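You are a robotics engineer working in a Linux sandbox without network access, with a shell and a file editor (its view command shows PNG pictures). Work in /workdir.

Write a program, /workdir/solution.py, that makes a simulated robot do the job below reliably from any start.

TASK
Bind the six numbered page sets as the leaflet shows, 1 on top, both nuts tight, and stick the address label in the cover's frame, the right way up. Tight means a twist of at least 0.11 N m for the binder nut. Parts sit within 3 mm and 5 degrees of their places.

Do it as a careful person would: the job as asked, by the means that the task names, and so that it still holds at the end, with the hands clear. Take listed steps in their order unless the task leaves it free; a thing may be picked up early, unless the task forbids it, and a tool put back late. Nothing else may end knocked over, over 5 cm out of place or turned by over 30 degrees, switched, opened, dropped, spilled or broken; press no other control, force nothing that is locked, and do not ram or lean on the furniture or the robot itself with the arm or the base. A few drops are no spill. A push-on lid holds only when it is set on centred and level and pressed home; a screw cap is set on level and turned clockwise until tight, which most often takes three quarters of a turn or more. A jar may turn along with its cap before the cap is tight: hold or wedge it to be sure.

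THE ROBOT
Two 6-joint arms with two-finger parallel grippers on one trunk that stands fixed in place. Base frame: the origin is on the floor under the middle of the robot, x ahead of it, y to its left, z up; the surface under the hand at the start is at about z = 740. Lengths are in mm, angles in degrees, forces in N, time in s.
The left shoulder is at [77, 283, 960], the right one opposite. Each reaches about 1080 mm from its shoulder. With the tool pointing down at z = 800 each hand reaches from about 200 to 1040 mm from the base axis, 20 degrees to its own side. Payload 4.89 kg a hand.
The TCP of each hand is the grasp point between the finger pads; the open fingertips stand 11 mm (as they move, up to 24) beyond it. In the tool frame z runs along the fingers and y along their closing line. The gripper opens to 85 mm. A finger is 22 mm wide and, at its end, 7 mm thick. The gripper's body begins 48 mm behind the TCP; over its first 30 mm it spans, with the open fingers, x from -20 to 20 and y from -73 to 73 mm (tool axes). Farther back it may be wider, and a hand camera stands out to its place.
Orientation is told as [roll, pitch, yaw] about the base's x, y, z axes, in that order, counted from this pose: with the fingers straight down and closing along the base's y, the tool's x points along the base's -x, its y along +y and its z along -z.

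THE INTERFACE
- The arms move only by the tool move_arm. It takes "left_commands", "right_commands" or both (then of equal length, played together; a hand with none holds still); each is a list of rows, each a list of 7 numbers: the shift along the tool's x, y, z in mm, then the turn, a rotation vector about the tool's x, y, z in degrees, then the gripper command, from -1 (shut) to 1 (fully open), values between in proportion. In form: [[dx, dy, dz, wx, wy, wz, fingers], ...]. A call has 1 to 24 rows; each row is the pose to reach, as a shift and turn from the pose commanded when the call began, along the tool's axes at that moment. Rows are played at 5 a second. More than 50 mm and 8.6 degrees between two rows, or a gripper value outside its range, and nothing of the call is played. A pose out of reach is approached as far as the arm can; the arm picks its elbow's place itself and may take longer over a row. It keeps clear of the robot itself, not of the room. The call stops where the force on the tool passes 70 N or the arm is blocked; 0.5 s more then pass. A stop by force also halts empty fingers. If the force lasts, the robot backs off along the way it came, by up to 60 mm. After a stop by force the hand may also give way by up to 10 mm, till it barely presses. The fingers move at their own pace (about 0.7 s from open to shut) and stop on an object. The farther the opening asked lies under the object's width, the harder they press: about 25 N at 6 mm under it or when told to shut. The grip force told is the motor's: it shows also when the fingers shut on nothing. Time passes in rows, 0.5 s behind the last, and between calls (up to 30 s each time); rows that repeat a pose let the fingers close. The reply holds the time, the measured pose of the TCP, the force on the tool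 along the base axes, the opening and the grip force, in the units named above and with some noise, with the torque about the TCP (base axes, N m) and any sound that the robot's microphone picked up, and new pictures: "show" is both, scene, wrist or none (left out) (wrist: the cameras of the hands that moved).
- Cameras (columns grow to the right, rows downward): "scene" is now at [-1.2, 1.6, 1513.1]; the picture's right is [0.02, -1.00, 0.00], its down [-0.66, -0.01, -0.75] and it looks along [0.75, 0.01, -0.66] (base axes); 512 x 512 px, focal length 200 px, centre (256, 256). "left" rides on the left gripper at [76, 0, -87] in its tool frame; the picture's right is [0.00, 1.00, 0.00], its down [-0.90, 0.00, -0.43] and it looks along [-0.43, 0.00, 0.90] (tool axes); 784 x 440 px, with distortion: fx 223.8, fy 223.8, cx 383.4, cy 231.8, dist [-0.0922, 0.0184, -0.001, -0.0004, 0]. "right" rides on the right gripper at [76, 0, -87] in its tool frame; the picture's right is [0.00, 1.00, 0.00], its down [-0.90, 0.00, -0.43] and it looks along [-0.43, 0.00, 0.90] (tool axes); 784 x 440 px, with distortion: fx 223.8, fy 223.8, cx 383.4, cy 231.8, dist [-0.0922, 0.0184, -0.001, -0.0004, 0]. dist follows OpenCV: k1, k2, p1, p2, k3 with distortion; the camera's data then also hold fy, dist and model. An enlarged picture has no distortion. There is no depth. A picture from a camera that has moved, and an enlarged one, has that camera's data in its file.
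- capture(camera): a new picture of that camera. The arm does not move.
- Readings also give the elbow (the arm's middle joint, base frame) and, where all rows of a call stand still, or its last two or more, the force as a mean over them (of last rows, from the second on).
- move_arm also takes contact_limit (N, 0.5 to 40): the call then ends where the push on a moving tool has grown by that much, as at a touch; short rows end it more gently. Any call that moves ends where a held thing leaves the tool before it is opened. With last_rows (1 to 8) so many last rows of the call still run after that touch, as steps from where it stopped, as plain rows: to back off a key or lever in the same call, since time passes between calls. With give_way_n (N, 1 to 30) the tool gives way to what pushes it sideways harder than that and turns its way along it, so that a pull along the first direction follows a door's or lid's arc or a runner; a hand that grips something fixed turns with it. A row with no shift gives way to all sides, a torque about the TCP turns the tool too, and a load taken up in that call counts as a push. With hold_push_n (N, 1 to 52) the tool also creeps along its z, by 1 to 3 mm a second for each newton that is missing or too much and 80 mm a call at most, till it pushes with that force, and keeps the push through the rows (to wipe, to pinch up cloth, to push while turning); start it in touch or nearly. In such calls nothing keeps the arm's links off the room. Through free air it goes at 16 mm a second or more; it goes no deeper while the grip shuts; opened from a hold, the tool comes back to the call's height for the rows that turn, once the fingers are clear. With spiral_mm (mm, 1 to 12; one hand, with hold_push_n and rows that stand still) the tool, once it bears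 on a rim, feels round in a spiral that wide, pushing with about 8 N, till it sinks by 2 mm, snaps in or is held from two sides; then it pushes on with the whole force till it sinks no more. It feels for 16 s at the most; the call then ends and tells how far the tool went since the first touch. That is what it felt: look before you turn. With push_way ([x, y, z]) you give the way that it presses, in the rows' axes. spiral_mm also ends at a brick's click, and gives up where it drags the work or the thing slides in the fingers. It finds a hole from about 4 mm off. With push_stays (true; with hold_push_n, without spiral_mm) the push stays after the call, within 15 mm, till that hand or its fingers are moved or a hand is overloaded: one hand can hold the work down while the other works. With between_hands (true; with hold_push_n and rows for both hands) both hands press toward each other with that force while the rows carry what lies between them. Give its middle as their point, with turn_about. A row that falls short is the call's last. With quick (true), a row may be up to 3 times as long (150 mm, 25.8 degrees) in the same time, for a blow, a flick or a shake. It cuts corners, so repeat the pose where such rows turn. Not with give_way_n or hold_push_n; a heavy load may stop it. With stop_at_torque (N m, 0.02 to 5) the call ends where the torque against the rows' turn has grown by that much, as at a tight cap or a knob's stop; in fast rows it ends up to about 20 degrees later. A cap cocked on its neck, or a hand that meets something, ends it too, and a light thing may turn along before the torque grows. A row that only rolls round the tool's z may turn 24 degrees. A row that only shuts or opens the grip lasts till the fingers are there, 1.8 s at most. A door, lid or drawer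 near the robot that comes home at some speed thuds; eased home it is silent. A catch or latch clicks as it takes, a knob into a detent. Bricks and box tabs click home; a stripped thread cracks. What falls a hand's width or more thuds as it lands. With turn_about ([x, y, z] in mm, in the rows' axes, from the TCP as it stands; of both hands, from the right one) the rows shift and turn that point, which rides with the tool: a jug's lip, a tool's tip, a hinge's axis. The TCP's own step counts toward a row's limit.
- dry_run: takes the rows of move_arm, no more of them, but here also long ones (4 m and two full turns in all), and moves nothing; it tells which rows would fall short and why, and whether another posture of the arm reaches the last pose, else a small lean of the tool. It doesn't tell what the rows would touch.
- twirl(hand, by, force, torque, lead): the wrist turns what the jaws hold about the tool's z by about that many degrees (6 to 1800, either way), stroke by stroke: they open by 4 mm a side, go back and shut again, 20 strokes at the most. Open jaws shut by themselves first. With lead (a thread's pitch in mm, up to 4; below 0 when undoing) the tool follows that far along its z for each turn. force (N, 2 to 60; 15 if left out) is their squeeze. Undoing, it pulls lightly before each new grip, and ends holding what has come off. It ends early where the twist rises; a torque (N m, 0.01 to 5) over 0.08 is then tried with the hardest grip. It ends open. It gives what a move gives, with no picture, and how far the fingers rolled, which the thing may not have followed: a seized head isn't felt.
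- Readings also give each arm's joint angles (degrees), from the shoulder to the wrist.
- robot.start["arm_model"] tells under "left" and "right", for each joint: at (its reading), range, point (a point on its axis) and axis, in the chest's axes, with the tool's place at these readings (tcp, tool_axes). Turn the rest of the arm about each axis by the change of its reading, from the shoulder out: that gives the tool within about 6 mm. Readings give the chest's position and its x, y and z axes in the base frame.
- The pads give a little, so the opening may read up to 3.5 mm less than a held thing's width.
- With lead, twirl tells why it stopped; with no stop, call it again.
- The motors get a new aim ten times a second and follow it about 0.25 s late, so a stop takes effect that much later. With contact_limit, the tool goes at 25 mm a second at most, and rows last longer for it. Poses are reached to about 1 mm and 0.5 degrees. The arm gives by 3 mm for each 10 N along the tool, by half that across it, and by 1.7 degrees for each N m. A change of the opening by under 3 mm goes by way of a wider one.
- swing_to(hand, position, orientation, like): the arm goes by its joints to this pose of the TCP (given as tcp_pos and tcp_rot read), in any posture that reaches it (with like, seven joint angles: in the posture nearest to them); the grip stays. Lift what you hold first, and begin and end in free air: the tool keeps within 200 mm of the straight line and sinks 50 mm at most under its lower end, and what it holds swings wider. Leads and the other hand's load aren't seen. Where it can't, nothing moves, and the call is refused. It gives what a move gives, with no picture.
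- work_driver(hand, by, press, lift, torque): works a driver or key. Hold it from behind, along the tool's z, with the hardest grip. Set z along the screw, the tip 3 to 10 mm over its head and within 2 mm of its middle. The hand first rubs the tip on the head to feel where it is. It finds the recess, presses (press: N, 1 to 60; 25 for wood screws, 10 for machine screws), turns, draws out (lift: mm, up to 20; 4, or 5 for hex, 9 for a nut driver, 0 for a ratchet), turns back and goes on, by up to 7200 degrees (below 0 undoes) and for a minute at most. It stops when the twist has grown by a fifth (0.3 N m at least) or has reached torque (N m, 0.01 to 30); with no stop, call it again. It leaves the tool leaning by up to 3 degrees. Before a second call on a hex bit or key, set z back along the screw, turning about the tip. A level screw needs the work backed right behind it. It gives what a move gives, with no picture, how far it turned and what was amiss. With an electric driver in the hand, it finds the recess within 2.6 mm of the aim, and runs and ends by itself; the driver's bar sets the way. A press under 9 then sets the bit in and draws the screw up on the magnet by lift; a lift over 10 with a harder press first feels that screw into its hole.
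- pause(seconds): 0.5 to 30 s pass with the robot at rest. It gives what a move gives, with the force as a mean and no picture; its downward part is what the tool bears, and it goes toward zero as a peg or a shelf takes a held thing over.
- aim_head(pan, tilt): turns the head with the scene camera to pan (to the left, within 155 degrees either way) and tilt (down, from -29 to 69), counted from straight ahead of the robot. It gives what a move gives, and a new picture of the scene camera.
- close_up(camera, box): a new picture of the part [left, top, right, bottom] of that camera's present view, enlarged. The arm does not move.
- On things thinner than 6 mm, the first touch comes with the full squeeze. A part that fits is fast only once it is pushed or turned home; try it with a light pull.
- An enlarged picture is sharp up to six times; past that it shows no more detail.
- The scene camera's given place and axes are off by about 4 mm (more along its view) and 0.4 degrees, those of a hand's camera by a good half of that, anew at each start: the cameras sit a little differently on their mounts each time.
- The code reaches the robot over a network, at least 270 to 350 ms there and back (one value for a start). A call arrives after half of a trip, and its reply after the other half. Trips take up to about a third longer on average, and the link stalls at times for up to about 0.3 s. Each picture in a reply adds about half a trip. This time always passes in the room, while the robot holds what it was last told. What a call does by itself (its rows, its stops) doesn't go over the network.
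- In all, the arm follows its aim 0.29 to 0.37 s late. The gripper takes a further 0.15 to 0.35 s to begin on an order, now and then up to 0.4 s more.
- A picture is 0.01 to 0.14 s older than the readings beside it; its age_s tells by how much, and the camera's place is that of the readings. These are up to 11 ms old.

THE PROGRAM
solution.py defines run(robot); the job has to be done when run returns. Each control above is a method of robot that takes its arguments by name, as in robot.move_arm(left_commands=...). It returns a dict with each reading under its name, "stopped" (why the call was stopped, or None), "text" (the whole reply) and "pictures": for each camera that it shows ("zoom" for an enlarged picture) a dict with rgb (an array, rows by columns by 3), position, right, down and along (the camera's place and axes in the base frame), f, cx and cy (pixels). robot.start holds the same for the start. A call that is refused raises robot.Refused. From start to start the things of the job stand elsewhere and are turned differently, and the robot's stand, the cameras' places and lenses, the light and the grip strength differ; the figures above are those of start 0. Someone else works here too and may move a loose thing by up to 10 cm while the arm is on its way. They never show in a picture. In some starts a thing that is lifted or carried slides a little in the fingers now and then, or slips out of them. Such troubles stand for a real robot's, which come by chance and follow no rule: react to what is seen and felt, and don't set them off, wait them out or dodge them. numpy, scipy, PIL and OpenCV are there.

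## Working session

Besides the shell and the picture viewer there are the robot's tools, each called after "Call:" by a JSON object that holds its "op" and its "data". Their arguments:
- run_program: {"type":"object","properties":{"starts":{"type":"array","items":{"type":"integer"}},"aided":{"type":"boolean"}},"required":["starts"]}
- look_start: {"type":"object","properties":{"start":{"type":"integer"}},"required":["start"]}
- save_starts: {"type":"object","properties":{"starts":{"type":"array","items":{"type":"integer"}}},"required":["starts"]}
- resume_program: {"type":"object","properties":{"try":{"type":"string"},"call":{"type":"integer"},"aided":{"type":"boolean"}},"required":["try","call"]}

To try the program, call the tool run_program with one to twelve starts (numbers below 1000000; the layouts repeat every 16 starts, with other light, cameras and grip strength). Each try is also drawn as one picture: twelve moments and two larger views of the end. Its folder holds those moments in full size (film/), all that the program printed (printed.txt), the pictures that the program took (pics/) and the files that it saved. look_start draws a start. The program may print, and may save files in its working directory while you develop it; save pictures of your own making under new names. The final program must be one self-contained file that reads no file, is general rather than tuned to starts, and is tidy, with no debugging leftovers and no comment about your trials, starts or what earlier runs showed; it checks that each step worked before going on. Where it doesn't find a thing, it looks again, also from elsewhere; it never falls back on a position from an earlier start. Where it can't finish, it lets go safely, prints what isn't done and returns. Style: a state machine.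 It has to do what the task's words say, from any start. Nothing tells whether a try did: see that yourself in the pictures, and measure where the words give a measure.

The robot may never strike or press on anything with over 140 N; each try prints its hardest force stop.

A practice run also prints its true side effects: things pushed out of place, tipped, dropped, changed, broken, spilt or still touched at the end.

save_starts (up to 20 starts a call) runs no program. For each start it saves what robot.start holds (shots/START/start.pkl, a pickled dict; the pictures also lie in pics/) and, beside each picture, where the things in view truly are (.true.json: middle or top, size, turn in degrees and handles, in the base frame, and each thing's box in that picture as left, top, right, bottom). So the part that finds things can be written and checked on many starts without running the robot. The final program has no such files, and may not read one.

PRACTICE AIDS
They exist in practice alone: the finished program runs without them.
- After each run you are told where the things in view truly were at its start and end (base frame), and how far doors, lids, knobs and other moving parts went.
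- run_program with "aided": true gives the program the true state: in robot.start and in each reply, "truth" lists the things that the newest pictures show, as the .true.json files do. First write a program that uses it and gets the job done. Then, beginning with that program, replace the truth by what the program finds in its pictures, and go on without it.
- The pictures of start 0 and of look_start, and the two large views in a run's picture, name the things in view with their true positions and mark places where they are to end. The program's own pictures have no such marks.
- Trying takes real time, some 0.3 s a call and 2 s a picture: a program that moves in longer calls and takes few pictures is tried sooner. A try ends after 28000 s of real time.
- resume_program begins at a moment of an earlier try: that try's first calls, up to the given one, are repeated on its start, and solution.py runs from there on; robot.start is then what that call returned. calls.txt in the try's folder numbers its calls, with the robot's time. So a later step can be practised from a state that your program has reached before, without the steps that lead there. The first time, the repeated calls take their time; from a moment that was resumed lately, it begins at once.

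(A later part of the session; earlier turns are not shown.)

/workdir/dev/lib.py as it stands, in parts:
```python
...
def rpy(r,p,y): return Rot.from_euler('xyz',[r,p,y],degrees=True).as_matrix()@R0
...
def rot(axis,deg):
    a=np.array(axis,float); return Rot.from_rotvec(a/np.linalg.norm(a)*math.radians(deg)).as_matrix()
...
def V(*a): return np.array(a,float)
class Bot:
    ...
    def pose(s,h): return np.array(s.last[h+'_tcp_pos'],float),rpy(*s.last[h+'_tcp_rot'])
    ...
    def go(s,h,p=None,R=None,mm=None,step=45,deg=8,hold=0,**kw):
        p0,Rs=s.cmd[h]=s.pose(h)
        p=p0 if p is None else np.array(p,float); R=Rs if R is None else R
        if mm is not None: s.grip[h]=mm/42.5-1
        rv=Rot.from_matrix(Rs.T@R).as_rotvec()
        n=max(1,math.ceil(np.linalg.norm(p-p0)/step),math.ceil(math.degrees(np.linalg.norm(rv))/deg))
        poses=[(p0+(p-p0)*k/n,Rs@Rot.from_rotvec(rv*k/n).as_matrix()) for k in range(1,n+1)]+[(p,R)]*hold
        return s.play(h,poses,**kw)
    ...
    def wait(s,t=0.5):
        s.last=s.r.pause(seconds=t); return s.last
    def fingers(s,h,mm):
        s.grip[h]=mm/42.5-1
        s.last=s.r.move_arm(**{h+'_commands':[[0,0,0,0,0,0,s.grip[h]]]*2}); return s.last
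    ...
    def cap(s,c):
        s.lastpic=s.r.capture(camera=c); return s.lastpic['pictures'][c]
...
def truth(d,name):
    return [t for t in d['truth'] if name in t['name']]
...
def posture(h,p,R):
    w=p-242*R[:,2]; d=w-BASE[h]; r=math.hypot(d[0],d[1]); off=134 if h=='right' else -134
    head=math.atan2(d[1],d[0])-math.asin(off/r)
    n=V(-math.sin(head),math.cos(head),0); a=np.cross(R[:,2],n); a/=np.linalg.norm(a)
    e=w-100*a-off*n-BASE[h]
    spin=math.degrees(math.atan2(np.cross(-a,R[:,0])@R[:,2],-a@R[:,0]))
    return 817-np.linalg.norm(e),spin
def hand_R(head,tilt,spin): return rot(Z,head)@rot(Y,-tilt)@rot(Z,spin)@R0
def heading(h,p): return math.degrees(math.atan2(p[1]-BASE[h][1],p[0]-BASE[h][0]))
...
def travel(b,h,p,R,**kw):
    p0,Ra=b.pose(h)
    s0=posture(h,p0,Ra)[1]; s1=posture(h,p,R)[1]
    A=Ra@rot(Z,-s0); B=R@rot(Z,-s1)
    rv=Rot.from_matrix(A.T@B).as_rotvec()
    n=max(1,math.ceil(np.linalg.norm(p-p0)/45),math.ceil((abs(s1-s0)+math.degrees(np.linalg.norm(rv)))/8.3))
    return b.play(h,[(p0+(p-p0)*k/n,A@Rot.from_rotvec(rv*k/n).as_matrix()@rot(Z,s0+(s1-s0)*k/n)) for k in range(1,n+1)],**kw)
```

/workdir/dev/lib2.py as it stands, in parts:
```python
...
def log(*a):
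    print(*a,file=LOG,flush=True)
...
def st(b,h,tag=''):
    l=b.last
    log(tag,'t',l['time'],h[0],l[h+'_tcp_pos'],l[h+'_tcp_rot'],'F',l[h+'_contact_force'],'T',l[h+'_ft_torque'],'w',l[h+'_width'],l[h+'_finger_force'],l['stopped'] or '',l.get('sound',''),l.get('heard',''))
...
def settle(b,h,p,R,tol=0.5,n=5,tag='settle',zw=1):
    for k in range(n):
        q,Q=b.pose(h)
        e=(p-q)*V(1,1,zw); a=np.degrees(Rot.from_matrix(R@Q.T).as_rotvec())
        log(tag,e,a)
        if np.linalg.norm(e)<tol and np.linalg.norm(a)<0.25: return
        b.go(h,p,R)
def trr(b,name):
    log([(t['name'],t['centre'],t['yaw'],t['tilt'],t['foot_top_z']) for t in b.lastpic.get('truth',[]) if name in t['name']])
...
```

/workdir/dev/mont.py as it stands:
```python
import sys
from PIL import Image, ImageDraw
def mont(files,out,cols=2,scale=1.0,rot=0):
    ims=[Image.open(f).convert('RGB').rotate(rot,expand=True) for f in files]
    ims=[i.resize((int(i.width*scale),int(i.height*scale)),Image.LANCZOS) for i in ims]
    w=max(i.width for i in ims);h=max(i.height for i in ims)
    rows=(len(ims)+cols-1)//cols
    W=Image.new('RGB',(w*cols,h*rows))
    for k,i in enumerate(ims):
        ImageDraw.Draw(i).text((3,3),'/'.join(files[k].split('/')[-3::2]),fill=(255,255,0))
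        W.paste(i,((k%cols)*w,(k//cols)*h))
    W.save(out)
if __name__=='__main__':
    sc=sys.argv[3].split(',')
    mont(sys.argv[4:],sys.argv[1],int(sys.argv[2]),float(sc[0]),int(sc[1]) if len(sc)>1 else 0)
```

```bash
cd /workdir; for s in 10 7 13 11; do grep -v '^#' runs/018_start$s/log.txt | paste -s -d'\n ' | sed "s/'address label', //; s/'label feeder', //; s/  */ /g; s/\.0\b//g; s/ r \[[^]]*\] \[[^]]*\]//"| cut -c1-200; done
```

```text
38
shut d=19.2 t 21.5 F [1.2, -0.1, 1.8] T [-0.04, -0.09, -0.05] w 0.7 14.4 [([743, -595, 815], -75, 0, [815, 816]), ([790, -582, 777], -75, 0, [740, 815])]
up d=19.2 t 23.5 F [1.3, -1.8, -8.4] T [0.08, 0.29, 0.1] w 0.7 14.8 [([743, -595, 816], -75, 0, [815, 817]), ([790, -582, 777], -75, 0, [740, 815])]
open d=18 t 26.9 F [-0.2, -0.1, 0] T [0, 0.01, 0] w 14 0 [([743, -595, 815], -74, 0, [815, 816]), ([790, -582, 777], -75, 0, [740, 815])]
shut d=20.3 t 33 F [-0.2, 0.3, 0.7] T [0.06, 0.04, 0.02] w 0.1 14.7 [([743, -595, 815], -74, 0, [815, 816]), ([790, -582, 777], -75, 0, [740, 815])]
up d=21.2 t 34.8 F [-0.4, 1.5, -9.6] T [0.16, 0.36, 0.01] w 0.7 14.6 [([744, -595, 817], -74, 1, [816, 818]), ([791, -582, 778], -74, 1, [740, 817])]
open d=20.1 t 39.5 F [0.7, 1, 0] T [0.01, 0.01, 0.01] w 14 0.2 [([743, -595, 815], -74, 0, [815, 816]), ([790, -582, 777], -74, 0, [740, 815])]
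shut d=22.2 t 45.3 F [-1, -1.1, 0.5] T [-0.01, 0.01, 0.06] w 0.4 14.7 [([743, -595, 815], -74, 0, [815, 816]), ([790, -582, 777], -74, 0, [740, 815])]
up d=22.2 t 47.2 F [1.7, -3.1, -8.6] T [0.16, 0.28, -0.2] w 0.6 14.3 [([743, -595, 815], -74, 0, [815, 816]), ([790, -582, 777], -74, 0, [740, 815])]
open d=22.1 t 51 F [0, 0.5, 0] T [-0.01, -0.01, 0.02] w 14.2 0.1 [([743, -595, 815], -74, 0, [815, 816]), ([790, -582, 777], -75, 0, [740, 815])]
shut d=23.4 t 55.7 F [-0.8, -0.6, 0.6] T [-0.01, -0.03, 0.14] w 0.3 14.7 [([743, -595, 815], -75, 0, [815, 816]), ([790, -582, 777], -75, 0, [740, 815])]
up d=23.9 t 57.6 F [-2.3, 2, -9.1] T [0.11, 0.25, -0.03] w 0.3 14.7 [([743, -595, 816], -75, 0, [815, 817]), ([790, -582, 778], -75, 0, [740, 815])]
open d=23 t 61.9 F [0.1, -0.1, 1.1] T [0.03, -0.02, 0.03] w 14 0.1 [([743, -595, 815], -74, 0, [815, 816]), ([790, -582, 777], -74, 0, [740, 815])]
shut d=25.5 t 67.7 F [0.4, -0.5, -9.4] T [-0.12, 0.22, 0.12] w 3.4 21.6 [([743, -595, 815], -74, 0, [815, 816]), ([790, -582, 778], -74, 0, [740, 815])]
up d=25.8 t 69.9 F [2.4, 0, -11.8] T [0.14, 0.34, 0.04] w 0.8 14.2 [([745, -595, 819], -74, 2, [817, 820]), ([791, -582, 779], -74, 2, [740, 819])]
open d=23.4 t 74.6 F [0.5, 0.3, -0.4] T [0.01, 0.02, 0] w 14.1 0.1 [([743, -595, 815], -74, 0, [814, 816]), ([790, -582, 777], -74, 0, [740, 815])]
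shut d=26.6 t 80.4 F [0, -0.5, -4.3] T [-0.11, 0.06, 0.07] w 3.6 22.1 [([743, -595, 815], -74, 0, [815, 816]), ([790, -582, 777], -74, 0, [740, 815])]
up d=28.2 t 82.5 F [4.4, -1.1, -12.9] T [-0.08, 0.34, 0.11] w 3.6 21.7 [([745, -595, 818], -74, 2, [817, 819]), ([791, -582, 779], -74, 2, [740, 818])]
open d=25.9 t 87.3 F [0.4, -0.1, -0.1] T [0.03, 0.02, 0.01] w 14.5 0 [([742, -596, 815], -74, 0, [815, 816]), ([790, -582, 777], -74, 0, [740, 815])]
0
shut d=18.7 t 23.1 F [-1.2, -0.9, 2.9] T [0, -0.05, -0.18] w 0.4 19.7 [([771, -290, 815], -98, 0, [815, 816]), ([820, -297, 777], -98, 0, [740, 815])]
up d=18.8 t 25.2 F [0.9, 0.4, -9.5] T [0.05, 0.25, -0.23] w 0.4 19.2 [([771, -290, 816], -98, 0, [816, 817]), ([820, -297, 778], -98, 0, [740, 816])]
open d=18.6 t 29.8 F [1.3, -0.6, -0.1] T [0.01, -0.02, 0.02] w 14 0 [([771, -290, 815], -98, 0, [815, 816]), ([820, -297, 777], -98, 0, [740, 815])]
shut d=20.1 t 36 F [-0.1, -0.4, 0] T [0.02, -0.02, -0.17] w 0.5 19.6 [([771, -290, 815], -98, 0, [815, 816]), ([820, -297, 777], -98, 0, [740, 815])]
up d=20.1 t 38.1 F [-3.2, -2.1, -6.9] T [0.05, 0.18, 0.15] w 0.5 19.3 [([771, -290, 816], -98, 0, [815, 816]), ([820, -297, 777], -98, 0, [740, 815])]
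open d=20.1 t 42.2 F [-0.3, -0.2, -0.1] T [-0.02, 0.02, -0.01] w 14.2 0 [([771, -290, 815], -98, 0, [815, 816]), ([820, -297, 777], -98, 0, [740, 815])]
shut d=21.6 t 48.3 F [0.5, -1.1, 1.5] T [-0.01, -0.02, -0.26] w 0.5 20.1 [([771, -290, 815], -98, 0, [815, 816]), ([820, -297, 777], -98, 0, [740, 815])]
up d=21.5 t 50.3 F [-0.6, 2.2, -7.8] T [-0.01, 0.13, -0.14] w 0.5 19.7 [([771, -290, 816], -98, 0, [815, 816]), ([820, -297, 777], -98, 0, [740, 815])]
open d=21.5 t 54.5 F [0.4, -0.2, -0.7] T [0, -0.01, 0.03] w 14.2 0 [([771, -290, 815], -98, 0, [815, 816]), ([819, -297, 777], -98, 0, [740, 815])]
shut d=23.1 t 60.9 F [0.3, 1.4, 0.2] T [0.01, -0.02, 0.22] w 0.4 19.5 [([771, -290, 815], -98, 0, [815, 816]), ([819, -297, 777], -98, 0, [740, 815])]
up d=23.2 t 63 F [0.4, -0.6, -9.9] T [-0.01, 0.25, 0.17] w 0.4 19.4 [([771, -290, 816], -98, 0, [816, 817]), ([820, -297, 778], -98, 0, [740, 816])]
open d=23.1 t 68.1 F [0.3, -0.5, -0.1] T [0, 0.04, 0.01] w 14.1 0.1 [([771, -290, 815], -98, 0, [815, 816]), ([819, -297, 777], -98, 0, [740, 815])]
shut d=23.7 t 73.1 F [-2.7, 0.5, 0] T [0.04, 0.01, 0.14] w 0.6 19.9 [([771, -290, 815], -98, 0, [815, 816]), ([819, -297, 777], -98, 0, [740, 815])]
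up d=25 t 75.4 F [-5.2, -0.6, -6.5] T [0.02, 0.17, 0.19] w 0.6 19.2 [([772, -290, 817], -98, 1, [816, 817]), ([820, -297, 778], -98, 1, [740, 816])]
open d=23.8 t 79.5 F [0.2, 0.4, -0.7] T [0.01, -0.01, 0.01] w 14 0 [([771, -290, 815], -98, 0, [815, 816]), ([820, -297, 777], -98, 0, [740, 815])]
shut d=27.1 t 85.9 F [-0.4, 0.6, -2.7] T [-0.03, 0.06, 0.12] w 3.7 26.5 [([771, -290, 815], -98, 0, [815, 816]), ([820, -297, 777], -98, 0, [740, 815])]
up d=28.1 t 88.1 F [5.3, 0.7, -13.3] T [0.19, 0.3, 0.16] w 3.7 27 [([772, -290, 817], -98, 1, [816, 818]), ([820, -297, 778], -98, 1, [740, 817])]
open d=27 t 93.2 F [-0.5, 0, -0.5] T [-0.02, -0.03, -0.02] w 13.5 0.2 [([771, -290, 815], -98, 0, [815, 816]), ([819, -297, 777], -98, 0, [740, 815])]
0
shut d=18.5 t 21.9 F [0.1, -1.4, 2.2] T [0, -0.05, 0.38] w 0.5 35.2 [([786, -387, 815], -98, 0, [815, 816]), ([834, -394, 777], -98, 0, [740, 815])]
up d=18.3 t 23.8 F [-3, -2.8, -8.4] T [-0.01, 0.21, -0.27] w 0.5 35.5 [([786, -387, 816], -98, 0, [815, 816]), ([834, -394, 778], -98, 0, [740, 815])]
open d=18.3 t 27.9 F [-0.3, 0.4, -0.2] T [0, -0.04, 0.01] w 14.2 0.1 [([786, -387, 815], -98, 0, [815, 816]), ([834, -394, 777], -98, 0, [740, 815])]
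shut d=20.3 t 34.2 F [-1.3, -0.5, 0.6] T [0.01, 0, -0.33] w 0.2 35.8 [([786, -387, 816], -98, 0, [815, 816]), ([834, -394, 777], -98, 0, [740, 815])]
up d=20.4 t 36.2 F [1, 3, -9.6] T [-0.01, 0.23, 0] w 0.2 35.7 [([786, -387, 816], -98, 0, [816, 817]), ([834, -394, 778], -98, 0, [740, 816])]
open d=21.2 t 40.3 F [0.1, 0.6, -0.3] T [0, 0, 0.01] w 13.7 0 [([786, -387, 815], -98, 0, [815, 816]), ([834, -394, 777], -98, 0, [740, 815])]
shut d=22.6 t 46.7 F [1.1, -0.7, 3.6] T [0, -0.07, 0.32] w 0.9 35.4 [([786, -387, 815], -98, 0, [815, 816]), ([834, -394, 777], -98, 0, [740, 815])]
up d=22.6 t 49 F [3.8, -1.2, -7.4] T [0.06, 0.15, 0.1] w 0.9 35.3 [([785, -387, 816], -98, 0, [815, 816]), ([834, -394, 777], -98, 0, [740, 815])]
open d=22.5 t 53.8 F [-0.3, -0.2, 0.4] T [0.01, -0.06, 0.03] w 14 0.1 [([785, -387, 815], -98, 0, [815, 816]), ([834, -394, 777], -98, 0, [740, 815])]
shut d=23.1 t 59.8 F [-2.2, -2.5, 0.1] T [-0.09, 0.04, -0.12] w 0.2 35.5 [([785, -387, 815], -98, 0, [815, 816]), ([834, -394, 777], -98, 0, [740, 815])]
up d=24.4 t 61.8 F [0.1, 0.5, -9.4] T [0.03, 0.23, -0.27] w 0.2 35.7 [([787, -387, 817], -98, 1, [816, 818]), ([834, -394, 778], -98, 1, [740, 817])]
open d=23.2 t 66.7 F [0.3, 1, -0.3] T [-0.01, -0.01, 0] w 14 0 [([785, -387, 815], -98, 0, [815, 816]), ([834, -394, 777], -98, 0, [740, 815])]
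shut d=23.7 t 71.6 F [-3.8, 1.9, -0.5] T [-0.03, 0.06, -0.24] w 0.3 35.6 [([785, -387, 815], -98, 0, [815, 816]), ([834, -394, 777], -98, 0, [740, 815])]
up d=24.2 t 73.8 F [-7.5, 0.9, -6] T [0.05, 0.19, -0.2] w 0.3 35.4 [([786, -387, 816], -98, 0, [816, 817]), ([834, -394, 778], -98, 0, [740, 816])]
open d=23.8 t 77.7 F [-0.5, -0.4, 1] T [0.01, 0, 0.01] w 13.7 0.1 [([786, -387, 815], -98, 0, [815, 816]), ([834, -394, 777], -98, 0, [740, 815])]
shut d=26.7 t 83.9 F [0.1, -0.3, -3.4] T [0.03, 0.09, -0.05] w 3.5 43.4 [([786, -387, 815], -98, 0, [815, 816]), ([834, -394, 777], -98, 0, [740, 815])]
up d=28.2 t 86.1 F [1.1, -3, -12.7] T [0.01, 0.32, -0.15] w 3.5 43.1 [([787, -386, 818], -99, 1, [817, 819]), ([835, -394, 779], -99, 1, [740, 818])]
open d=26.2 t 91.1 F [-0.6, -0.3, 0.1] T [0.02, 0, 0] w 14.5 0 [([785, -386, 815], -99, 0, [815, 816]), ([834, -393, 777], -99, 0, [740, 815])]
20
shut d=19.6 t 21.2 F [-2, 0.9, 1.1] T [0.07, -0.01, -0.06] w 0.5 14.8 [([751, -423, 815], -68, 0, [815, 816]), ([797, -404, 777], -68, 0, [740, 815])]
up d=19.5 t 23.3 F [3.2, 2.6, -8.9] T [-0.01, 0.22, 0.21] w 0.5 14.5 [([751, -423, 816], -68, 0, [815, 817]), ([797, -404, 777], -68, 0, [740, 815])]
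open d=19.1 t 27.1 F [-0.3, -1.1, -0.5] T [0.03, -0.01, 0] w 14 0 [([751, -423, 815], -68, 0, [815, 816]), ([797, -404, 777], -68, 0, [740, 815])]
shut d=21.5 t 33.2 F [0.3, 0, 0] T [0.03, 0, 0.06] w 0.2 14.8 [([751, -423, 816], -68, 0, [815, 816]), ([797, -404, 777], -68, 0, [740, 815])]
up d=21.8 t 35.2 F [3.2, 1.4, -12.3] T [-0.06, 0.33, 0.15] w 0.2 14.9 [([752, -423, 816], -68, 0, [816, 817]), ([797, -404, 778], -68, 0, [740, 816])]
open d=20.9 t 39.1 F [-0.5, -0.5, 0.7] T [-0.03, 0.02, -0.02] w 14.2 0 [([751, -423, 815], -68, 0, [815, 816]), ([796, -405, 777], -68, 0, [740, 815])]
shut d=22.2 t 44.8 F [1.5, -1.2, -0.3] T [-0.01, 0, -0.07] w 0.4 15 [([751, -423, 816], -68, 0, [815, 816]), ([796, -405, 777], -68, 0, [740, 815])]
up d=22.5 t 46.6 F [0.8, 0.6, -10.1] T [-0.07, 0.25, -0.11] w 0.4 14.8 [([752, -423, 816], -68, 0, [816, 817]), ([797, -404, 778], -68, 0, [740, 816])]
open d=22.2 t 50.9 F [0.4, -0.2, -1.4] T [0, -0.01, -0.04] w 14 0.1 [([751, -423, 815], -68, 0, [815, 816]), ([796, -405, 777], -68, 0, [740, 815])]
shut d=23.3 t 56.5 F [-0.3, 1.3, 0.4] T [0.02, -0.01, -0.13] w 0.3 14.7 [([751, -423, 815], -68, 0, [815, 816]), ([796, -405, 777], -68, 0, [740, 815])]
up d=23.8 t 58.4 F [0.8, 0.7, -10.1] T [-0.06, 0.25, 0.16] w 0.3 15.1 [([752, -423, 817], -68, 1, [816, 818]), ([797, -404, 778], -68, 1, [740, 816])]
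open d=23 t 62 F [0.7, -0.5, 0] T [-0.02, -0.02, -0.06] w 14 0 [([751, -424, 815], -67, 0, [815, 816]), ([796, -405, 777], -67, 0, [740, 815])]
shut d=23.9 t 67.7 F [-4.1, 0.1, 0.4] T [0.03, 0.02, 0.14] w 0.4 15.1 [([751, -423, 815], -68, 0, [815, 816]), ([797, -404, 777], -68, 0, [740, 815])]
up d=25.1 t 69.5 F [-1.5, -1.4, -8.5] T [-0.04, 0.2, 0] w 0.4 14.6 [([752, -423, 817], -68, 1, [816, 818]), ([797, -404, 778], -68, 1, [740, 817])]
open d=24.1 t 73.8 F [-0.1, 1.4, 0.5] T [0, -0.02, 0.02] w 14 0.1 [([751, -423, 815], -68, 0, [815, 816]), ([797, -404, 777], -68, 0, [740, 815])]
shut d=27.4 t 79.5 F [0, 1.3, -4.1] T [0, 0.03, -0.01] w 3.6 21.6 [([751, -423, 815], -68, 0, [815, 816]), ([797, -404, 777], -68, 0, [740, 815])]
up d=28.7 t 81.5 F [2.9, 0.8, -13] T [-0.26, 0.23, 0.19] w 3.6 22.1 [([753, -424, 818], -67, 2, [817, 820]), ([797, -405, 779], -67, 2, [740, 818])]
open d=26.3 t 86.4 F [-0.7, -0.2, 0.3] T [-0.01, -0.01, 0] w 13.6 0.1 [([750, -424, 815], -67, 0, [815, 816]), ([796, -405, 777], -67, 0, [740, 815])]
```

```bash
cd /workdir; cat > dev/e15.py <<'EOF'
def run(robot):
    b=Bot(robot); h='right'
    b.go(h,V(550,-350,1100),rpy(0,0,0)); b.cap('scene')
    t=truth(b.lastpic,'address')[0]
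    C=V(*t['centre']); yaw=t['yaw']+90
    off,var={771:(0,'up'),851:(0,'out'),876:(38,'up')}[int(C[0])]; log(off,var)
    u=rot(Z,yaw)@X; v=rot(Z,yaw)@Y
    H=C-11.3*u+V(0,0,0.3)+off*v
    Q=C+55*u+40*v
    R=hand_R(heading('left',Q),58,170); p=Q-24*R[:,2]; log(posture('left',p,R))
    b.grip['left']=-1
    travel(b,'left',p+V(-30,30,130),R); b.go('left',p+V(0,0,12),R)
    def see(tag):
        st(b,h,tag)
    b.grip[h]=24/42.5-1
    R=hand_R(yaw,72,-90)
    G=H-30*R[:,2]
    travel(b,h,G-70*u+V(0,0,100),R); b.go(h,G-40*u,R); b.go(h,G,R,step=10); see('at')
    b.go('left',p-V(0,0,20),contact_limit=25); st(b,'left')
    b.fingers(h,0); see('shut')
    G,R=b.pose(h)
    d=Z if var=='up' else -u
    for k in range(2,16):
        b.go(h,G+d*k*1.3,R,step=3); see(str(k))
        if k>4 and np.linalg.norm(b.last[h+'_contact_force'])<3: break
    b.cap('left'); trr(b,'label'); st(b,'left')
EOF
cat dev/lib.py dev/lib2.py dev/e15.py > solution.py
```

```text
(no output)
```

Call:
{"op": "run_program", "data": {"starts": [7,8,12], "aided": true}}

```text
start 7: the program ran to its end; ended at 47 s after 25 calls; force stops 0; side effects: pb label feed is still touched; pb label is still touched; picture: runs/019_start7/film.png
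truly, at the start (base frame, mm): red page set middle [755.0, 340.0, 839.0], turned -90.0 degrees; orange page set middle [857.0, 340.0, 851.0], turned -90.0 degrees; yellow page set middle [687.0, 340.0, 831.0], turned -90.0 degrees; green page set middle [823.0, 340.0, 847.0], turned -90.0 degrees; blue page set middle [721.0, 340.0, 835.0], turned -90.0 degrees; purple page set middle [789.0, 340.0, 843.0], turned -90.0 degrees; front cover middle [891.0, 340.0, 846.0], turned -90.0 degrees; address label middle [771.0, -290.0, 815.0], turned -98.0 degrees; clamp bar middle [705.0, 33.0, 744.0], turned 58.0 degrees; binder nut middle [778.0, -123.0, 746.0], turned 94.0 degrees; binder nut middle [726.0, -78.0, 746.0], turned -35.0 degrees; post binder middle [810.0, 50.0, 818.0], turned -90.0 degrees
truly, at the end (base frame, mm): red page set middle [755.0, 340.0, 839.0], turned -90.0 degrees; orange page set middle [857.0, 340.0, 851.0], turned -90.0 degrees; yellow page set middle [687.0, 340.0, 831.0], turned -90.0 degrees; green page set middle [823.0, 340.0, 847.0], turned -90.0 degrees; blue page set middle [721.0, 340.0, 835.0], turned -90.0 degrees; purple page set middle [789.0, 340.0, 843.0], turned -90.0 degrees; front cover middle [891.0, 340.0, 846.0], turned -90.0 degrees; address label middle [767.0, -289.0, 827.0], turned -98.0 degrees; clamp bar middle [705.0, 33.0, 744.0], turned 58.0 degrees; label feeder middle [815.0, -296.0, 777.0], turned -98.0 degrees; leaflet middle [1032.0, -91.0, 873.0], turned -96.0 degrees; post binder middle [810.0, 50.0, 818.0], turned -90.0 degrees
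STOP stopped in row 1 (left hand): the force on the tool changed by as much as was asked; the commanded pose now lies on the row's line, as far along as the tool got

start 8: the program ran to its end; ended at 30 s after 15 calls; force stops 0; side effects: pb label feed is still touched; picture: runs/019_start8/film.png
truly, at the start (base frame, mm): red page set middle [755.0, 340.0, 839.0], turned -90.0 degrees; orange page set middle [857.0, 340.0, 851.0], turned -90.0 degrees; yellow page set middle [687.0, 340.0, 831.0], turned -90.0 degrees; green page set middle [823.0, 340.0, 847.0], turned -90.0 degrees; blue page set middle [721.0, 340.0, 835.0], turned -90.0 degrees; purple page set middle [789.0, 340.0, 843.0], turned -90.0 degrees; front cover middle [891.0, 340.0, 846.0], turned -90.0 degrees; address label middle [851.0, -256.0, 815.0], turned -104.0 degrees; clamp bar middle [683.0, -249.0, 744.0], turned -51.0 degrees; binder nut middle [889.0, -136.0, 746.0], turned -102.0 degrees; binder nut middle [722.0, -109.0, 746.0], turned 58.0 degrees; post binder middle [810.0, 50.0, 818.0], turned -90.0 degrees
truly, at the end (base frame, mm): red page set middle [755.0, 340.0, 839.0], turned -90.0 degrees; orange page set middle [857.0, 340.0, 851.0], turned -90.0 degrees; yellow page set middle [687.0, 340.0, 831.0], turned -90.0 degrees; green page set middle [823.0, 340.0, 847.0], turned -90.0 degrees; blue page set middle [721.0, 340.0, 835.0], turned -90.0 degrees; purple page set middle [789.0, 340.0, 843.0], turned -90.0 degrees; front cover middle [891.0, 340.0, 846.0], turned -90.0 degrees; address label middle [851.0, -256.0, 815.0], turned -104.0 degrees; clamp bar middle [683.0, -249.0, 744.0], turned -51.0 degrees; binder nut middle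 [889.0, -136.0, 746.0], turned -102.0 degrees; label feeder middle [899.0, -267.0, 777.0], turned -104.0 degrees; leaflet middle [1100.0, -65.0, 873.0], turned -87.0 degrees; post binder middle [810.0, 50.0, 818.0], turned -90.0 degrees

start 12: the program ran to its end; ended at 45 s after 25 calls; force stops 0; side effects: pb label feed is still touched; pb label is still touched; picture: runs/019_start12/film.png
truly, at the start (base frame, mm): red page set middle [755.0, 340.0, 839.0], turned -90.0 degrees; orange page set middle [857.0, 340.0, 851.0], turned -90.0 degrees; yellow page set middle [687.0, 340.0, 831.0], turned -90.0 degrees; green page set middle [823.0, 340.0, 847.0], turned -90.0 degrees; blue page set middle [721.0, 340.0, 835.0], turned -90.0 degrees; purple page set middle [789.0, 340.0, 843.0], turned -90.0 degrees; front cover middle [891.0, 340.0, 846.0], turned -90.0 degrees; address label middle [876.0, -253.0, 815.0], turned -89.0 degrees; clamp bar middle [752.0, -115.0, 744.0], turned 1.0 degrees; binder nut middle [832.0, -223.0, 746.0], turned 29.0 degrees; binder nut middle [715.0, -287.0, 746.0], turned 124.0 degrees; post binder middle [810.0, 50.0, 818.0], turned -90.0 degrees
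truly, at the end (base frame, mm): red page set middle [755.0, 340.0, 839.0], turned -90.0 degrees; orange page set middle [857.0, 340.0, 851.0], turned -90.0 degrees; yellow page set middle [687.0, 340.0, 831.0], turned -90.0 degrees; green page set middle [823.0, 340.0, 847.0], turned -90.0 degrees; blue page set middle [721.0, 340.0, 835.0], turned -90.0 degrees; purple page set middle [789.0, 340.0, 843.0], turned -90.0 degrees; front cover middle [891.0, 340.0, 846.0], turned -90.0 degrees; address label middle [876.0, -251.0, 832.0], turned -89.0 degrees; clamp bar middle [752.0, -115.0, 744.0], turned 1.0 degrees; binder nut middle [832.0, -223.0, 746.0], turned 29.0 degrees; binder nut middle [715.0, -287.0, 746.0], turned 124.0 degrees; label feeder middle [920.0, -250.0, 784.0], turned -89.0 degrees; post binder middle [810.0, 50.0, 818.0], turned -90.0 degrees; leaflet middle [1054.0, 141.0, 873.0], turned -90.0 degrees
STOP stopped in row 4 (right hand): the arm was blocked (forearm on something outside); the commanded pose is now the measured one
STOP stopped in row 1 (right hand): the arm was blocked (hand on the other arm); the commanded pose is now the measured one
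```

```bash
cd /workdir; for s in 7 8 12; do grep -v '^#' runs/019_start$s/log.txt | sed "s/'address label', //; s/'label feeder', //; s/  */ /g; s/\.0\b//g"| cut -c1-160; done
```

```text
0 up
(np.float64(75.34100510938913), -164.86307289191564)
at t 22.3 r [731.8, -282.7, 825.8] [71.9, 0, -98.3] F [0.1, 0.1, 0] T [-0.01, 0.02, 0] w 24.3 0.1 
 t 24.4 l [815.2, -245.9, 837] [-15.9, 57.7, 119.5] F [-0.6, 0.3, 2] T [-0.04, 0.01, -0.01] w 0.1 20.4 stopped in row 1 (left hand): the force on the tool chang
shut t 26.5 r [731.5, -282.6, 825.3] [71.7, 0, -98.2] F [-0.8, 0.8, -0.2] T [0.01, 0.11, -0.02] w 0.2 19.5 
2 t 27.7 r [731.6, -282.7, 825.6] [71.3, 0, -98.2] F [-1.3, 0.3, -6.2] T [-0.03, 0.35, -0.2] w 0.2 19.1 
3 t 29.2 r [733.4, -282.4, 828.3] [71.4, 0, -98.5] F [3.1, -1, -15.8] T [-0.01, 0.45, -0.12] w 0.2 19.2 
4 t 30.6 r [732.7, -282.8, 830] [71.4, 0, -98.1] F [5.3, -1.4, -17.6] T [0.01, 0.46, 0.01] w 0.9 20.2 
5 t 31.8 r [731.5, -282.3, 831] [72, -0.1, -98.1] F [7.3, 0.3, -18.9] T [0.08, 0.45, -0.14] w 0.9 19.7 
6 t 33.2 r [728.1, -282.2, 839.7] [72.6, 0.1, -98.1] F [-6.5, -0.9, 0.2] T [-0.14, 0.13, 0.14] w 5 16.6 
7 t 34.9 r [726.3, -282.1, 839.1] [72.2, 0.1, -98.1] F [-16.1, -0.1, 10.6] T [0.06, 0.09, 0.01] w 3.9 23.7 
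8 t 36.6 r [729.8, -282.5, 840.8] [72.2, 0.2, -98.4] F [-21.8, -2.8, 19.4] T [0.03, -0.05, 0.14] w 5.4 25.1 
9 t 38.1 r [730.5, -283, 841.2] [72.5, 0.2, -98.2] F [-23.1, -3.3, 30.9] T [0.05, -0.25, 0.17] w 5.4 25 
10 t 39.6 r [731.6, -283.2, 841.8] [72.2, 0.1, -98.2] F [-22, -2.7, 37.3] T [0.18, -0.36, 0.09] w 5.8 25.6 
11 t 40.9 r [732.1, -283.4, 841.8] [72.1, 0.1, -98.3] F [-22.9, -5.4, 41.9] T [0.01, -0.41, -0.1] w 5.8 25 
12 t 42.1 r [731.9, -283.4, 841.8] [71.9, 0, -98.4] F [-19.9, -6.4, 44] T [0.03, -0.56, 0.11] w 5.8 25.7 
13 t 43.4 r [732, -283.4, 841.9] [71.8, 0, -98.3] F [-21.3, -10.3, 43.5] T [0.06, -0.52, -0.12] w 5.1 25.2 
14 t 44.6 r [731.9, -283.5, 842] [71.6, -0.1, -98.3] F [-17.8, -12.1, 41] T [0.03, -0.55, -0.09] w 5.1 25.5 
15 t 45.9 r [731.9, -283.5, 842.1] [71.2, -0.1, -98.4] F [-16.5, -14.6, 36] T [0.07, -0.46, -0.07] w 5.1 25.3 
[([767, -289, 827], -98, 0, [815, 838]), ([815, -296, 777], -98, 0, [740, 815])]
 t 45.9 l [814.4, -245.6, 837.4] [-15.7, 57, 119.8] F [-0.7, -1.3, 0.4] T [0.01, -0.04, -0.04] w 0.1 20.1 
0 out
(np.float64(28.164092363141776), -165.1526420031915)
at t 20.8 r [759.4, -233.1, 874.1] [72, 0, -104.2] F [-1.3, -0.6, -1.1] T [-0.01, -0.01, -0.02] w 24.4 0.1 
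 t 22.2 l [899.3, -218.9, 837] [-16.5, 57.5, 123.7] F [1.9, 1.2, 8.5] T [-0.06, -0.11, 0.01] w 0.1 19 
shut t 24.2 r [759.1, -233, 874.6] [72, 0, -104.2] F [0.2, 0.3, 0.2] T [-0.02, 0.01, -0.01] w 0.1 16.9 
2 t 25.4 r [757.7, -232, 875] [72, 0, -104.2] F [0.2, -0.4, -0.4] T [0.01, 0, -0.01] w 0.1 17.7 
3 t 26.7 r [755.7, -232.3, 874] [72, 0, -104.2] F [0.4, -0.6, 0.9] T [0, 0.01, 0.04] w 0.1 16.2 
4 t 27.9 r [753.2, -231.5, 875.5] [72, 0, -104.2] F [0.6, 0.2, 0.7] T [0.01, -0.05, 0] w 0.1 17.3 
5 t 29.1 r [753.2, -231.5, 874.5] [72, 0, -104.2] F [-0.1, 0, -0.3] T [-0.02, 0.01, -0.03] w 0.1 16.7 
[([851, -256, 815], -104, 0, [815, 816]), ([899, -267, 777], -104, 0, [740, 815])]
 t 29.1 l [899.2, -218.9, 837] [-16.5, 57.5, 123.8] F [0.8, 0.5, 8.6] T [-0.08, -0.14, -0.03] w 0.1 18.3 
38 up
(np.float64(26.119506375328115), -165.16445346101813)
at t 21.9 r [827.2, -214.9, 828] [72.3, 0.2, -88.9] F [-2.2, -1.4, 0.5] T [0.04, -0.05, 0.08] w 23.5 0.1 stopped in row 4 (right hand): the arm was blocked (for
 t 23.8 l [913.6, -199.9, 837.7] [-11.7, 56.2, 129.1] F [0.7, -0.7, 3.2] T [-0.01, 0.17, 0.07] w 0.1 22.6 stopped in row 1 (right hand): the arm was blocked (ha
shut t 25.8 r [828.7, -214.8, 827] [72, -0.1, -88.9] F [0, 1, -0.5] T [0.01, 0, -0.03] w 0.4 33.8 
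2 t 27 r [828.8, -215, 827.5] [71.7, 0.1, -88.8] F [-0.2, -1, -4.8] T [0.14, 0.15, 0.08] w 0.4 34.3 
3 t 28.5 r [829.4, -214.8, 829.5] [71.7, 0, -88.6] F [0.1, 0.4, -12.4] T [0.29, 0.4, 0.37] w 1 34.3 
4 t 29.7 r [830.1, -214.9, 830.9] [71.5, 0.2, -88.7] F [6.2, -0.6, -16.2] T [0.32, 0.49, 0.15] w 1.3 34.7 
5 t 31 r [829.3, -215.6, 832.7] [72.1, -0.2, -89.1] F [7.9, -1, -17.4] T [0.35, 0.52, 0.16] w 1.7 34.6 
6 t 32.2 r [828.9, -215.4, 834.6] [72.1, -0.3, -89.4] F [9.2, -2.1, -17.3] T [0.32, 0.54, -0.05] w 1.7 34.8 
7 t 33.4 r [829.3, -215.3, 836] [72, 0.2, -89.5] F [8, -2.8, -18.2] T [0.33, 0.52, -0.19] w 2 35.7 
8 t 34.7 r [828.7, -215.3, 836.8] [71.8, -0.3, -88.7] F [9.8, -3.6, -18] T [0.31, 0.52, -0.35] w 2 35.4 
9 t 36 r [828.4, -214.3, 838.5] [72.2, 0.1, -88.8] F [10.4, -3.3, -17.4] T [0.34, 0.49, -0.19] w 2 36.6 
10 t 37.2 r [828.5, -214.8, 839.5] [72, 0.1, -88.5] F [11.4, -2.8, -19] T [0.34, 0.5, 0] w 2 35.7 
11 t 38.5 r [828.9, -214.1, 841] [71.7, -0.4, -89] F [11.1, -0.8, -19.5] T [0.35, 0.52, -0.02] w 2 36 
12 t 39.9 r [828.2, -215, 842.3] [72, -0.1, -88.8] F [9.2, -1.6, -20.6] T [0.33, 0.52, 0.06] w 2 35.8 
13 t 41.2 r [828.3, -214.5, 843.1] [71.9, -0.2, -89] F [8, -1.8, -22.1] T [0.3, 0.52, -0.06] w 2 36.1 
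14 t 42.5 r [827.8, -214.9, 843.9] [71.8, -0.3, -88.9] F [8.2, -2.4, -24.2] T [0.19, 0.62, -0.04] w 2 36.1 
15 t 43.7 r [828.2, -214.6, 845.5] [72, -0.2, -89.1] F [6.9, -3.7, -26.7] T [0.16, 0.63, 0.01] w 2 35.9 
[([876, -251, 832], -89, 6, [822, 841]), ([920, -250, 784], -89, 6, [740, 827])]
 t 43.7 l [915.3, -200.5, 843.2] [-11, 56.3, 129.4] F [-0.8, 0, 13.1] T [-0.17, 0.81, -0.1] w 0.1 22.9 
```

```bash
cd /workdir; python3 dev/mont.py /tmp/m.png 5 0.75,-90 $(ls runs/017_start26/pics/*zoom.png | sed -n '1,4p;6p;7p;9p') $(ls runs/017_start10/pics/*zoom.png | sed -n '1,3p'); cat runs/017_start26/calls.txt | cut -c1-150 | tail -16
```

```text
10 21.3 s pause
11 21.6 s close_up
12 23.0 s move_arm
13 23.3 s close_up
14 24.6 s move_arm
15 24.9 s close_up
16 26.4 s move_arm
17 26.6 s close_up
18 28.5 s move_arm
19 28.8 s close_up
20 31.3 s move_arm
21 31.6 s close_up
22 34.7 s move_arm
23 35.0 s close_up
24 38.3 s move_arm
25 38.6 s close_up
```

View /tmp/m.png

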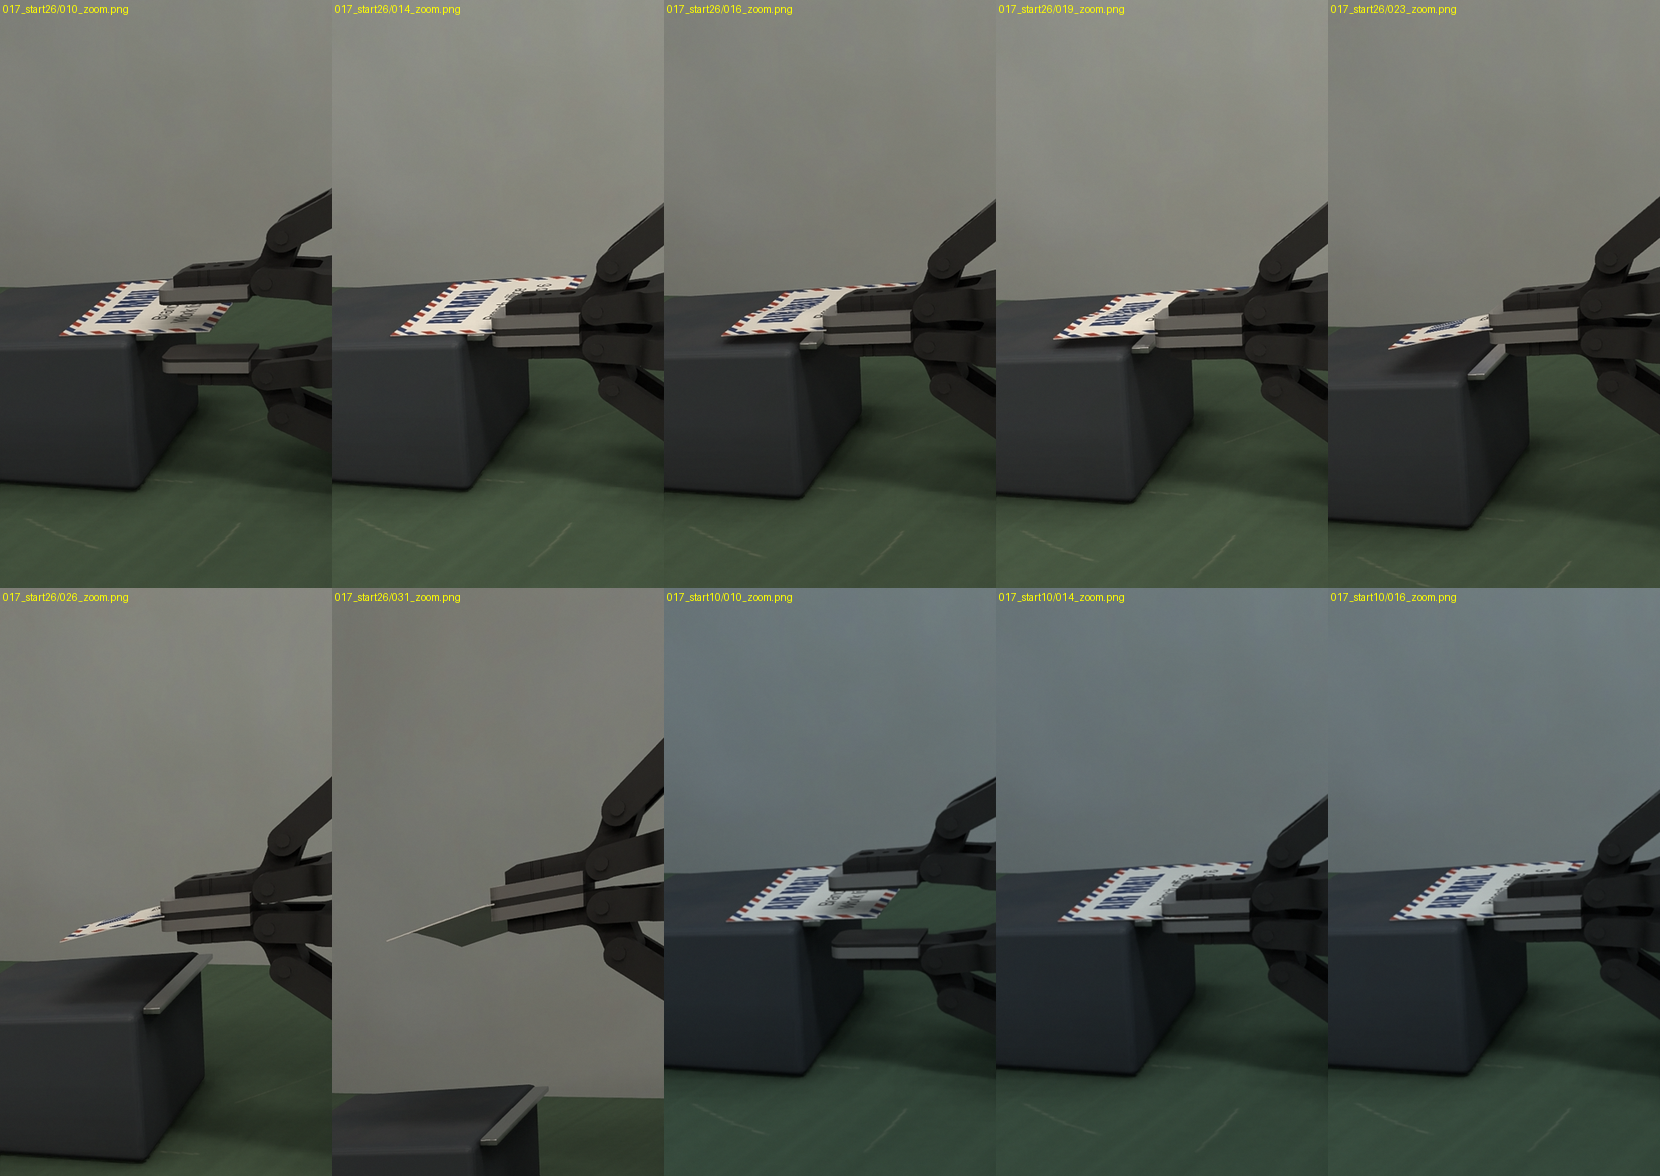

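```bash
cd /workdir; cat > dev/e14.py <<'EOF'
def run(robot):
    b=Bot(robot); h='right'
    b.go(h,V(550,-300,1100),rpy(0,0,0)); b.cap('scene')
    t=truth(b.lastpic,'address')[0]
    C=V(*t['centre']); yaw=t['yaw']+90
    offs={743:(45,42,40,38,50),771:(45,42,40,50),786:(-45,-42,-40,-50)}[int(C[0])]
    u=rot(Z,yaw)@X; v=rot(Z,yaw)@Y
    E=C-34*u+V(0,0,0.3)
    def see(tag):
        q,Q=b.pose(h); st(b,h,tag+' d=%.1f o=%.1f'%((q-E)@u+24,(q-E)@v))
    b.grip[h]=24/42.5-1
    R=hand_R(yaw,90,90)
    G=E+(20-24)*u+offs[0]*v
    travel(b,h,G-70*u+V(0,0,100),R); b.go(h,G-45*u,R)
    for o in offs:
        G=E+(20-24)*u+o*v
        b.go(h,G,R,step=10); settle(b,h,G,R,0.5,1,tag='#')
        b.fingers(h,0); b.wait(2)
        for k in (3,6):
            b.go(h,G+k*Z,R,step=3); see('up')
        if b.last[h+'_contact_force'][2]>-3:
            b.go(h,G+12*Z,R,step=2); see('up2');b.go(h,G+60*Z,R,step=4); see('up3'); b.cap('scene'); trr(b,'label'); return
        b.go(h,G,R); b.fingers(h,14)
EOF
cat dev/lib.py dev/lib2.py dev/e14.py > solution.py
```

```text
(no output)
```

Call:
{"op": "run_program", "data": {"starts": [10,7,13], "aided": true}}

```text
start 10: the program ran to its end; ended at 25 s after 13 calls; force stops 0; side effects: pb label is still touched; picture: runs/020_start10/film.png
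truly, at the start (base frame, mm): red page set middle [755.0, 90.0, 839.0], turned -90.0 degrees; orange page set middle [857.0, 90.0, 851.0], turned -90.0 degrees; yellow page set middle [687.0, 90.0, 831.0], turned -90.0 degrees; green page set middle [823.0, 90.0, 847.0], turned -90.0 degrees; blue page set middle [721.0, 90.0, 835.0], turned -90.0 degrees; purple page set middle [789.0, 90.0, 843.0], turned -90.0 degrees; front cover middle [891.0, 90.0, 846.0], turned -90.0 degrees; address label middle [743.0, -595.0, 815.0], turned -75.0 degrees; clamp bar middle [931.0, -78.0, 744.0], turned 104.0 degrees; binder nut middle [843.0, -450.0, 746.0], turned -95.0 degrees; binder nut middle [765.0, -377.0, 746.0], turned 75.0 degrees; post binder middle [810.0, -200.0, 818.0], turned -90.0 degrees
truly, at the end (base frame, mm): red page set middle [755.0, 90.0, 839.0], turned -90.0 degrees; orange page set middle [857.0, 90.0, 851.0], turned -90.0 degrees; yellow page set middle [687.0, 90.0, 831.0], turned -90.0 degrees; green page set middle [823.0, 90.0, 847.0], turned -90.0 degrees; blue page set middle [721.0, 90.0, 835.0], turned -90.0 degrees; purple page set middle [789.0, 90.0, 843.0], turned -90.0 degrees; front cover middle [891.0, 90.0, 846.0], turned -90.0 degrees; address label middle [742.0, -594.0, 867.0], turned -76.0 degrees; clamp bar middle [931.0, -78.0, 744.0], turned 104.0 degrees; binder nut middle [843.0, -450.0, 746.0], turned -95.0 degrees; binder nut middle [765.0, -377.0, 746.0], turned 75.0 degrees; label feeder middle [790.0, -582.0, 777.0], turned -74.0 degrees; post binder middle [810.0, -200.0, 818.0], turned -90.0 degrees

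start 7: the program ran to its end; ended at 27 s after 13 calls; force stops 0; side effects: pb label is still touched; picture: runs/020_start7/film.png
truly, at the start (base frame, mm): red page set middle [755.0, 340.0, 839.0], turned -90.0 degrees; orange page set middle [857.0, 340.0, 851.0], turned -90.0 degrees; yellow page set middle [687.0, 340.0, 831.0], turned -90.0 degrees; green page set middle [823.0, 340.0, 847.0], turned -90.0 degrees; blue page set middle [721.0, 340.0, 835.0], turned -90.0 degrees; purple page set middle [789.0, 340.0, 843.0], turned -90.0 degrees; front cover middle [891.0, 340.0, 846.0], turned -90.0 degrees; address label middle [771.0, -290.0, 815.0], turned -98.0 degrees; clamp bar middle [705.0, 33.0, 744.0], turned 58.0 degrees; binder nut middle [778.0, -123.0, 746.0], turned 94.0 degrees; binder nut middle [726.0, -78.0, 746.0], turned -35.0 degrees; post binder middle [810.0, 50.0, 818.0], turned -90.0 degrees
truly, at the end (base frame, mm): red page set middle [755.0, 340.0, 839.0], turned -90.0 degrees; orange page set middle [857.0, 340.0, 851.0], turned -90.0 degrees; yellow page set middle [687.0, 340.0, 831.0], turned -90.0 degrees; green page set middle [823.0, 340.0, 847.0], turned -90.0 degrees; blue page set middle [721.0, 340.0, 835.0], turned -90.0 degrees; purple page set middle [789.0, 340.0, 843.0], turned -90.0 degrees; front cover middle [891.0, 340.0, 846.0], turned -90.0 degrees; address label middle [770.0, -289.0, 866.0], turned -100.0 degrees; clamp bar middle [705.0, 33.0, 744.0], turned 58.0 degrees; binder nut middle [778.0, -123.0, 746.0], turned 94.0 degrees; binder nut middle [726.0, -78.0, 746.0], turned -35.0 degrees; label feeder middle [819.0, -297.0, 777.0], turned -98.0 degrees; post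 binder middle [810.0, 50.0, 818.0], turned -90.0 degrees; leaflet middle [1032.0, -91.0, 873.0], turned -96.0 degrees

start 13: the program ran to its end; ended at 26 s after 13 calls; force stops 0; side effects: pb label is still touched; picture: runs/020_start13/film.png
truly, at the start (base frame, mm): red page set middle [755.0, 290.0, 839.0], turned -90.0 degrees; orange page set middle [857.0, 290.0, 851.0], turned -90.0 degrees; yellow page set middle [687.0, 290.0, 831.0], turned -90.0 degrees; green page set middle [823.0, 290.0, 847.0], turned -90.0 degrees; blue page set middle [721.0, 290.0, 835.0], turned -90.0 degrees; purple page set middle [789.0, 290.0, 843.0], turned -90.0 degrees; front cover middle [891.0, 290.0, 846.0], turned -90.0 degrees; address label middle [786.0, -387.0, 815.0], turned -98.0 degrees; clamp bar middle [656.0, -106.0, 744.0], turned -123.0 degrees; binder nut middle [846.0, -174.0, 746.0], turned -74.0 degrees; binder nut middle [850.0, -261.0, 746.0], turned -40.0 degrees; post binder middle [810.0, 0.0, 818.0], turned -90.0 degrees
truly, at the end (base frame, mm): red page set middle [755.0, 290.0, 839.0], turned -90.0 degrees; orange page set middle [857.0, 290.0, 851.0], turned -90.0 degrees; yellow page set middle [687.0, 290.0, 831.0], turned -90.0 degrees; green page set middle [823.0, 290.0, 847.0], turned -90.0 degrees; blue page set middle [721.0, 290.0, 835.0], turned -90.0 degrees; purple page set middle [789.0, 290.0, 843.0], turned -90.0 degrees; front cover middle [891.0, 290.0, 846.0], turned -90.0 degrees; address label middle [785.0, -387.0, 866.0], turned -97.0 degrees; clamp bar middle [656.0, -106.0, 744.0], turned -123.0 degrees; binder nut middle [846.0, -174.0, 746.0], turned -74.0 degrees; binder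 nut middle [850.0, -261.0, 746.0], turned -40.0 degrees; label feeder middle [834.0, -394.0, 777.0], turned -98.0 degrees; post binder middle [810.0, 0.0, 818.0], turned -90.0 degrees
```

```bash
cd /workdir; for s in 10 7 13; do echo $s; grep -v '^#' runs/020_start$s/log.txt | sed "s/'address label', //; s/'label feeder', //; s/  */ /g; s/\.0\b//g; s/ r \[[^]]*\] \[[^]]*\]//"| cut -c1-200; done
```

```text
10
up d=20.9 o=45.2 t 18.2 F [4.7, 2.6, -4.4] T [0.1, 0.13, 0.13] w 0.7 14.4 
up d=18 o=44.3 t 19.6 F [0.1, -1, -0.2] T [0.01, -0.03, 0] w 0.7 14.7 
up2 d=19.5 o=44.8 t 21.1 F [-1.5, 0.2, 0.2] T [-0.02, 0.02, 0.02] w 0.7 15 
up3 d=20.8 o=45.6 t 24.6 F [0.1, 0.3, 0] T [0.01, 0, 0.02] w 0.7 14.4 
[([742, -594, 867], -76, 15, [854, 880]), ([790, -582, 777], -74, 0, [740, 815])]
7
up d=20.7 o=44.5 t 19.8 F [0.7, -3, -4.3] T [0.19, 0.12, 0.07] w 0.1 19.6 
up d=18.5 o=46.4 t 21.4 F [0.7, -0.2, 0.2] T [0.01, 0, 0.03] w 0.1 19.7 
up2 d=20 o=44.9 t 22.9 F [0.1, 0.3, 0.1] T [0, -0.03, -0.01] w 0.1 19.6 
up3 d=20.3 o=44.5 t 26.6 F [0.5, -0.3, -0.8] T [-0.01, -0.03, 0.02] w 0.1 20.2 
[([770, -289, 866], -100, 15, [853, 879]), ([819, -297, 777], -98, 0, [740, 815])]
13
up d=20.1 o=-44.8 t 19.1 F [-0.8, 2, -9] T [-0.24, 0.26, -0.08] w 0.4 34.9 
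up d=20.3 o=-45.1 t 20.6 F [9.7, 4.6, 1.8] T [-0.04, 0.2, -0.13] w 0.4 34.9 
up2 d=18.9 o=-46.4 t 22 F [-0.4, 0.3, 0.7] T [0.01, 0, -0.03] w 0.4 35.2 
up3 d=20.4 o=-44.1 t 25.7 F [0.7, -0.2, -0.6] T [-0.03, -0.01, 0] w 0.4 35.2 
[([785, -387, 866], -97, 14, [853, 878]), ([834, -394, 777], -98, 0, [740, 815])]
```

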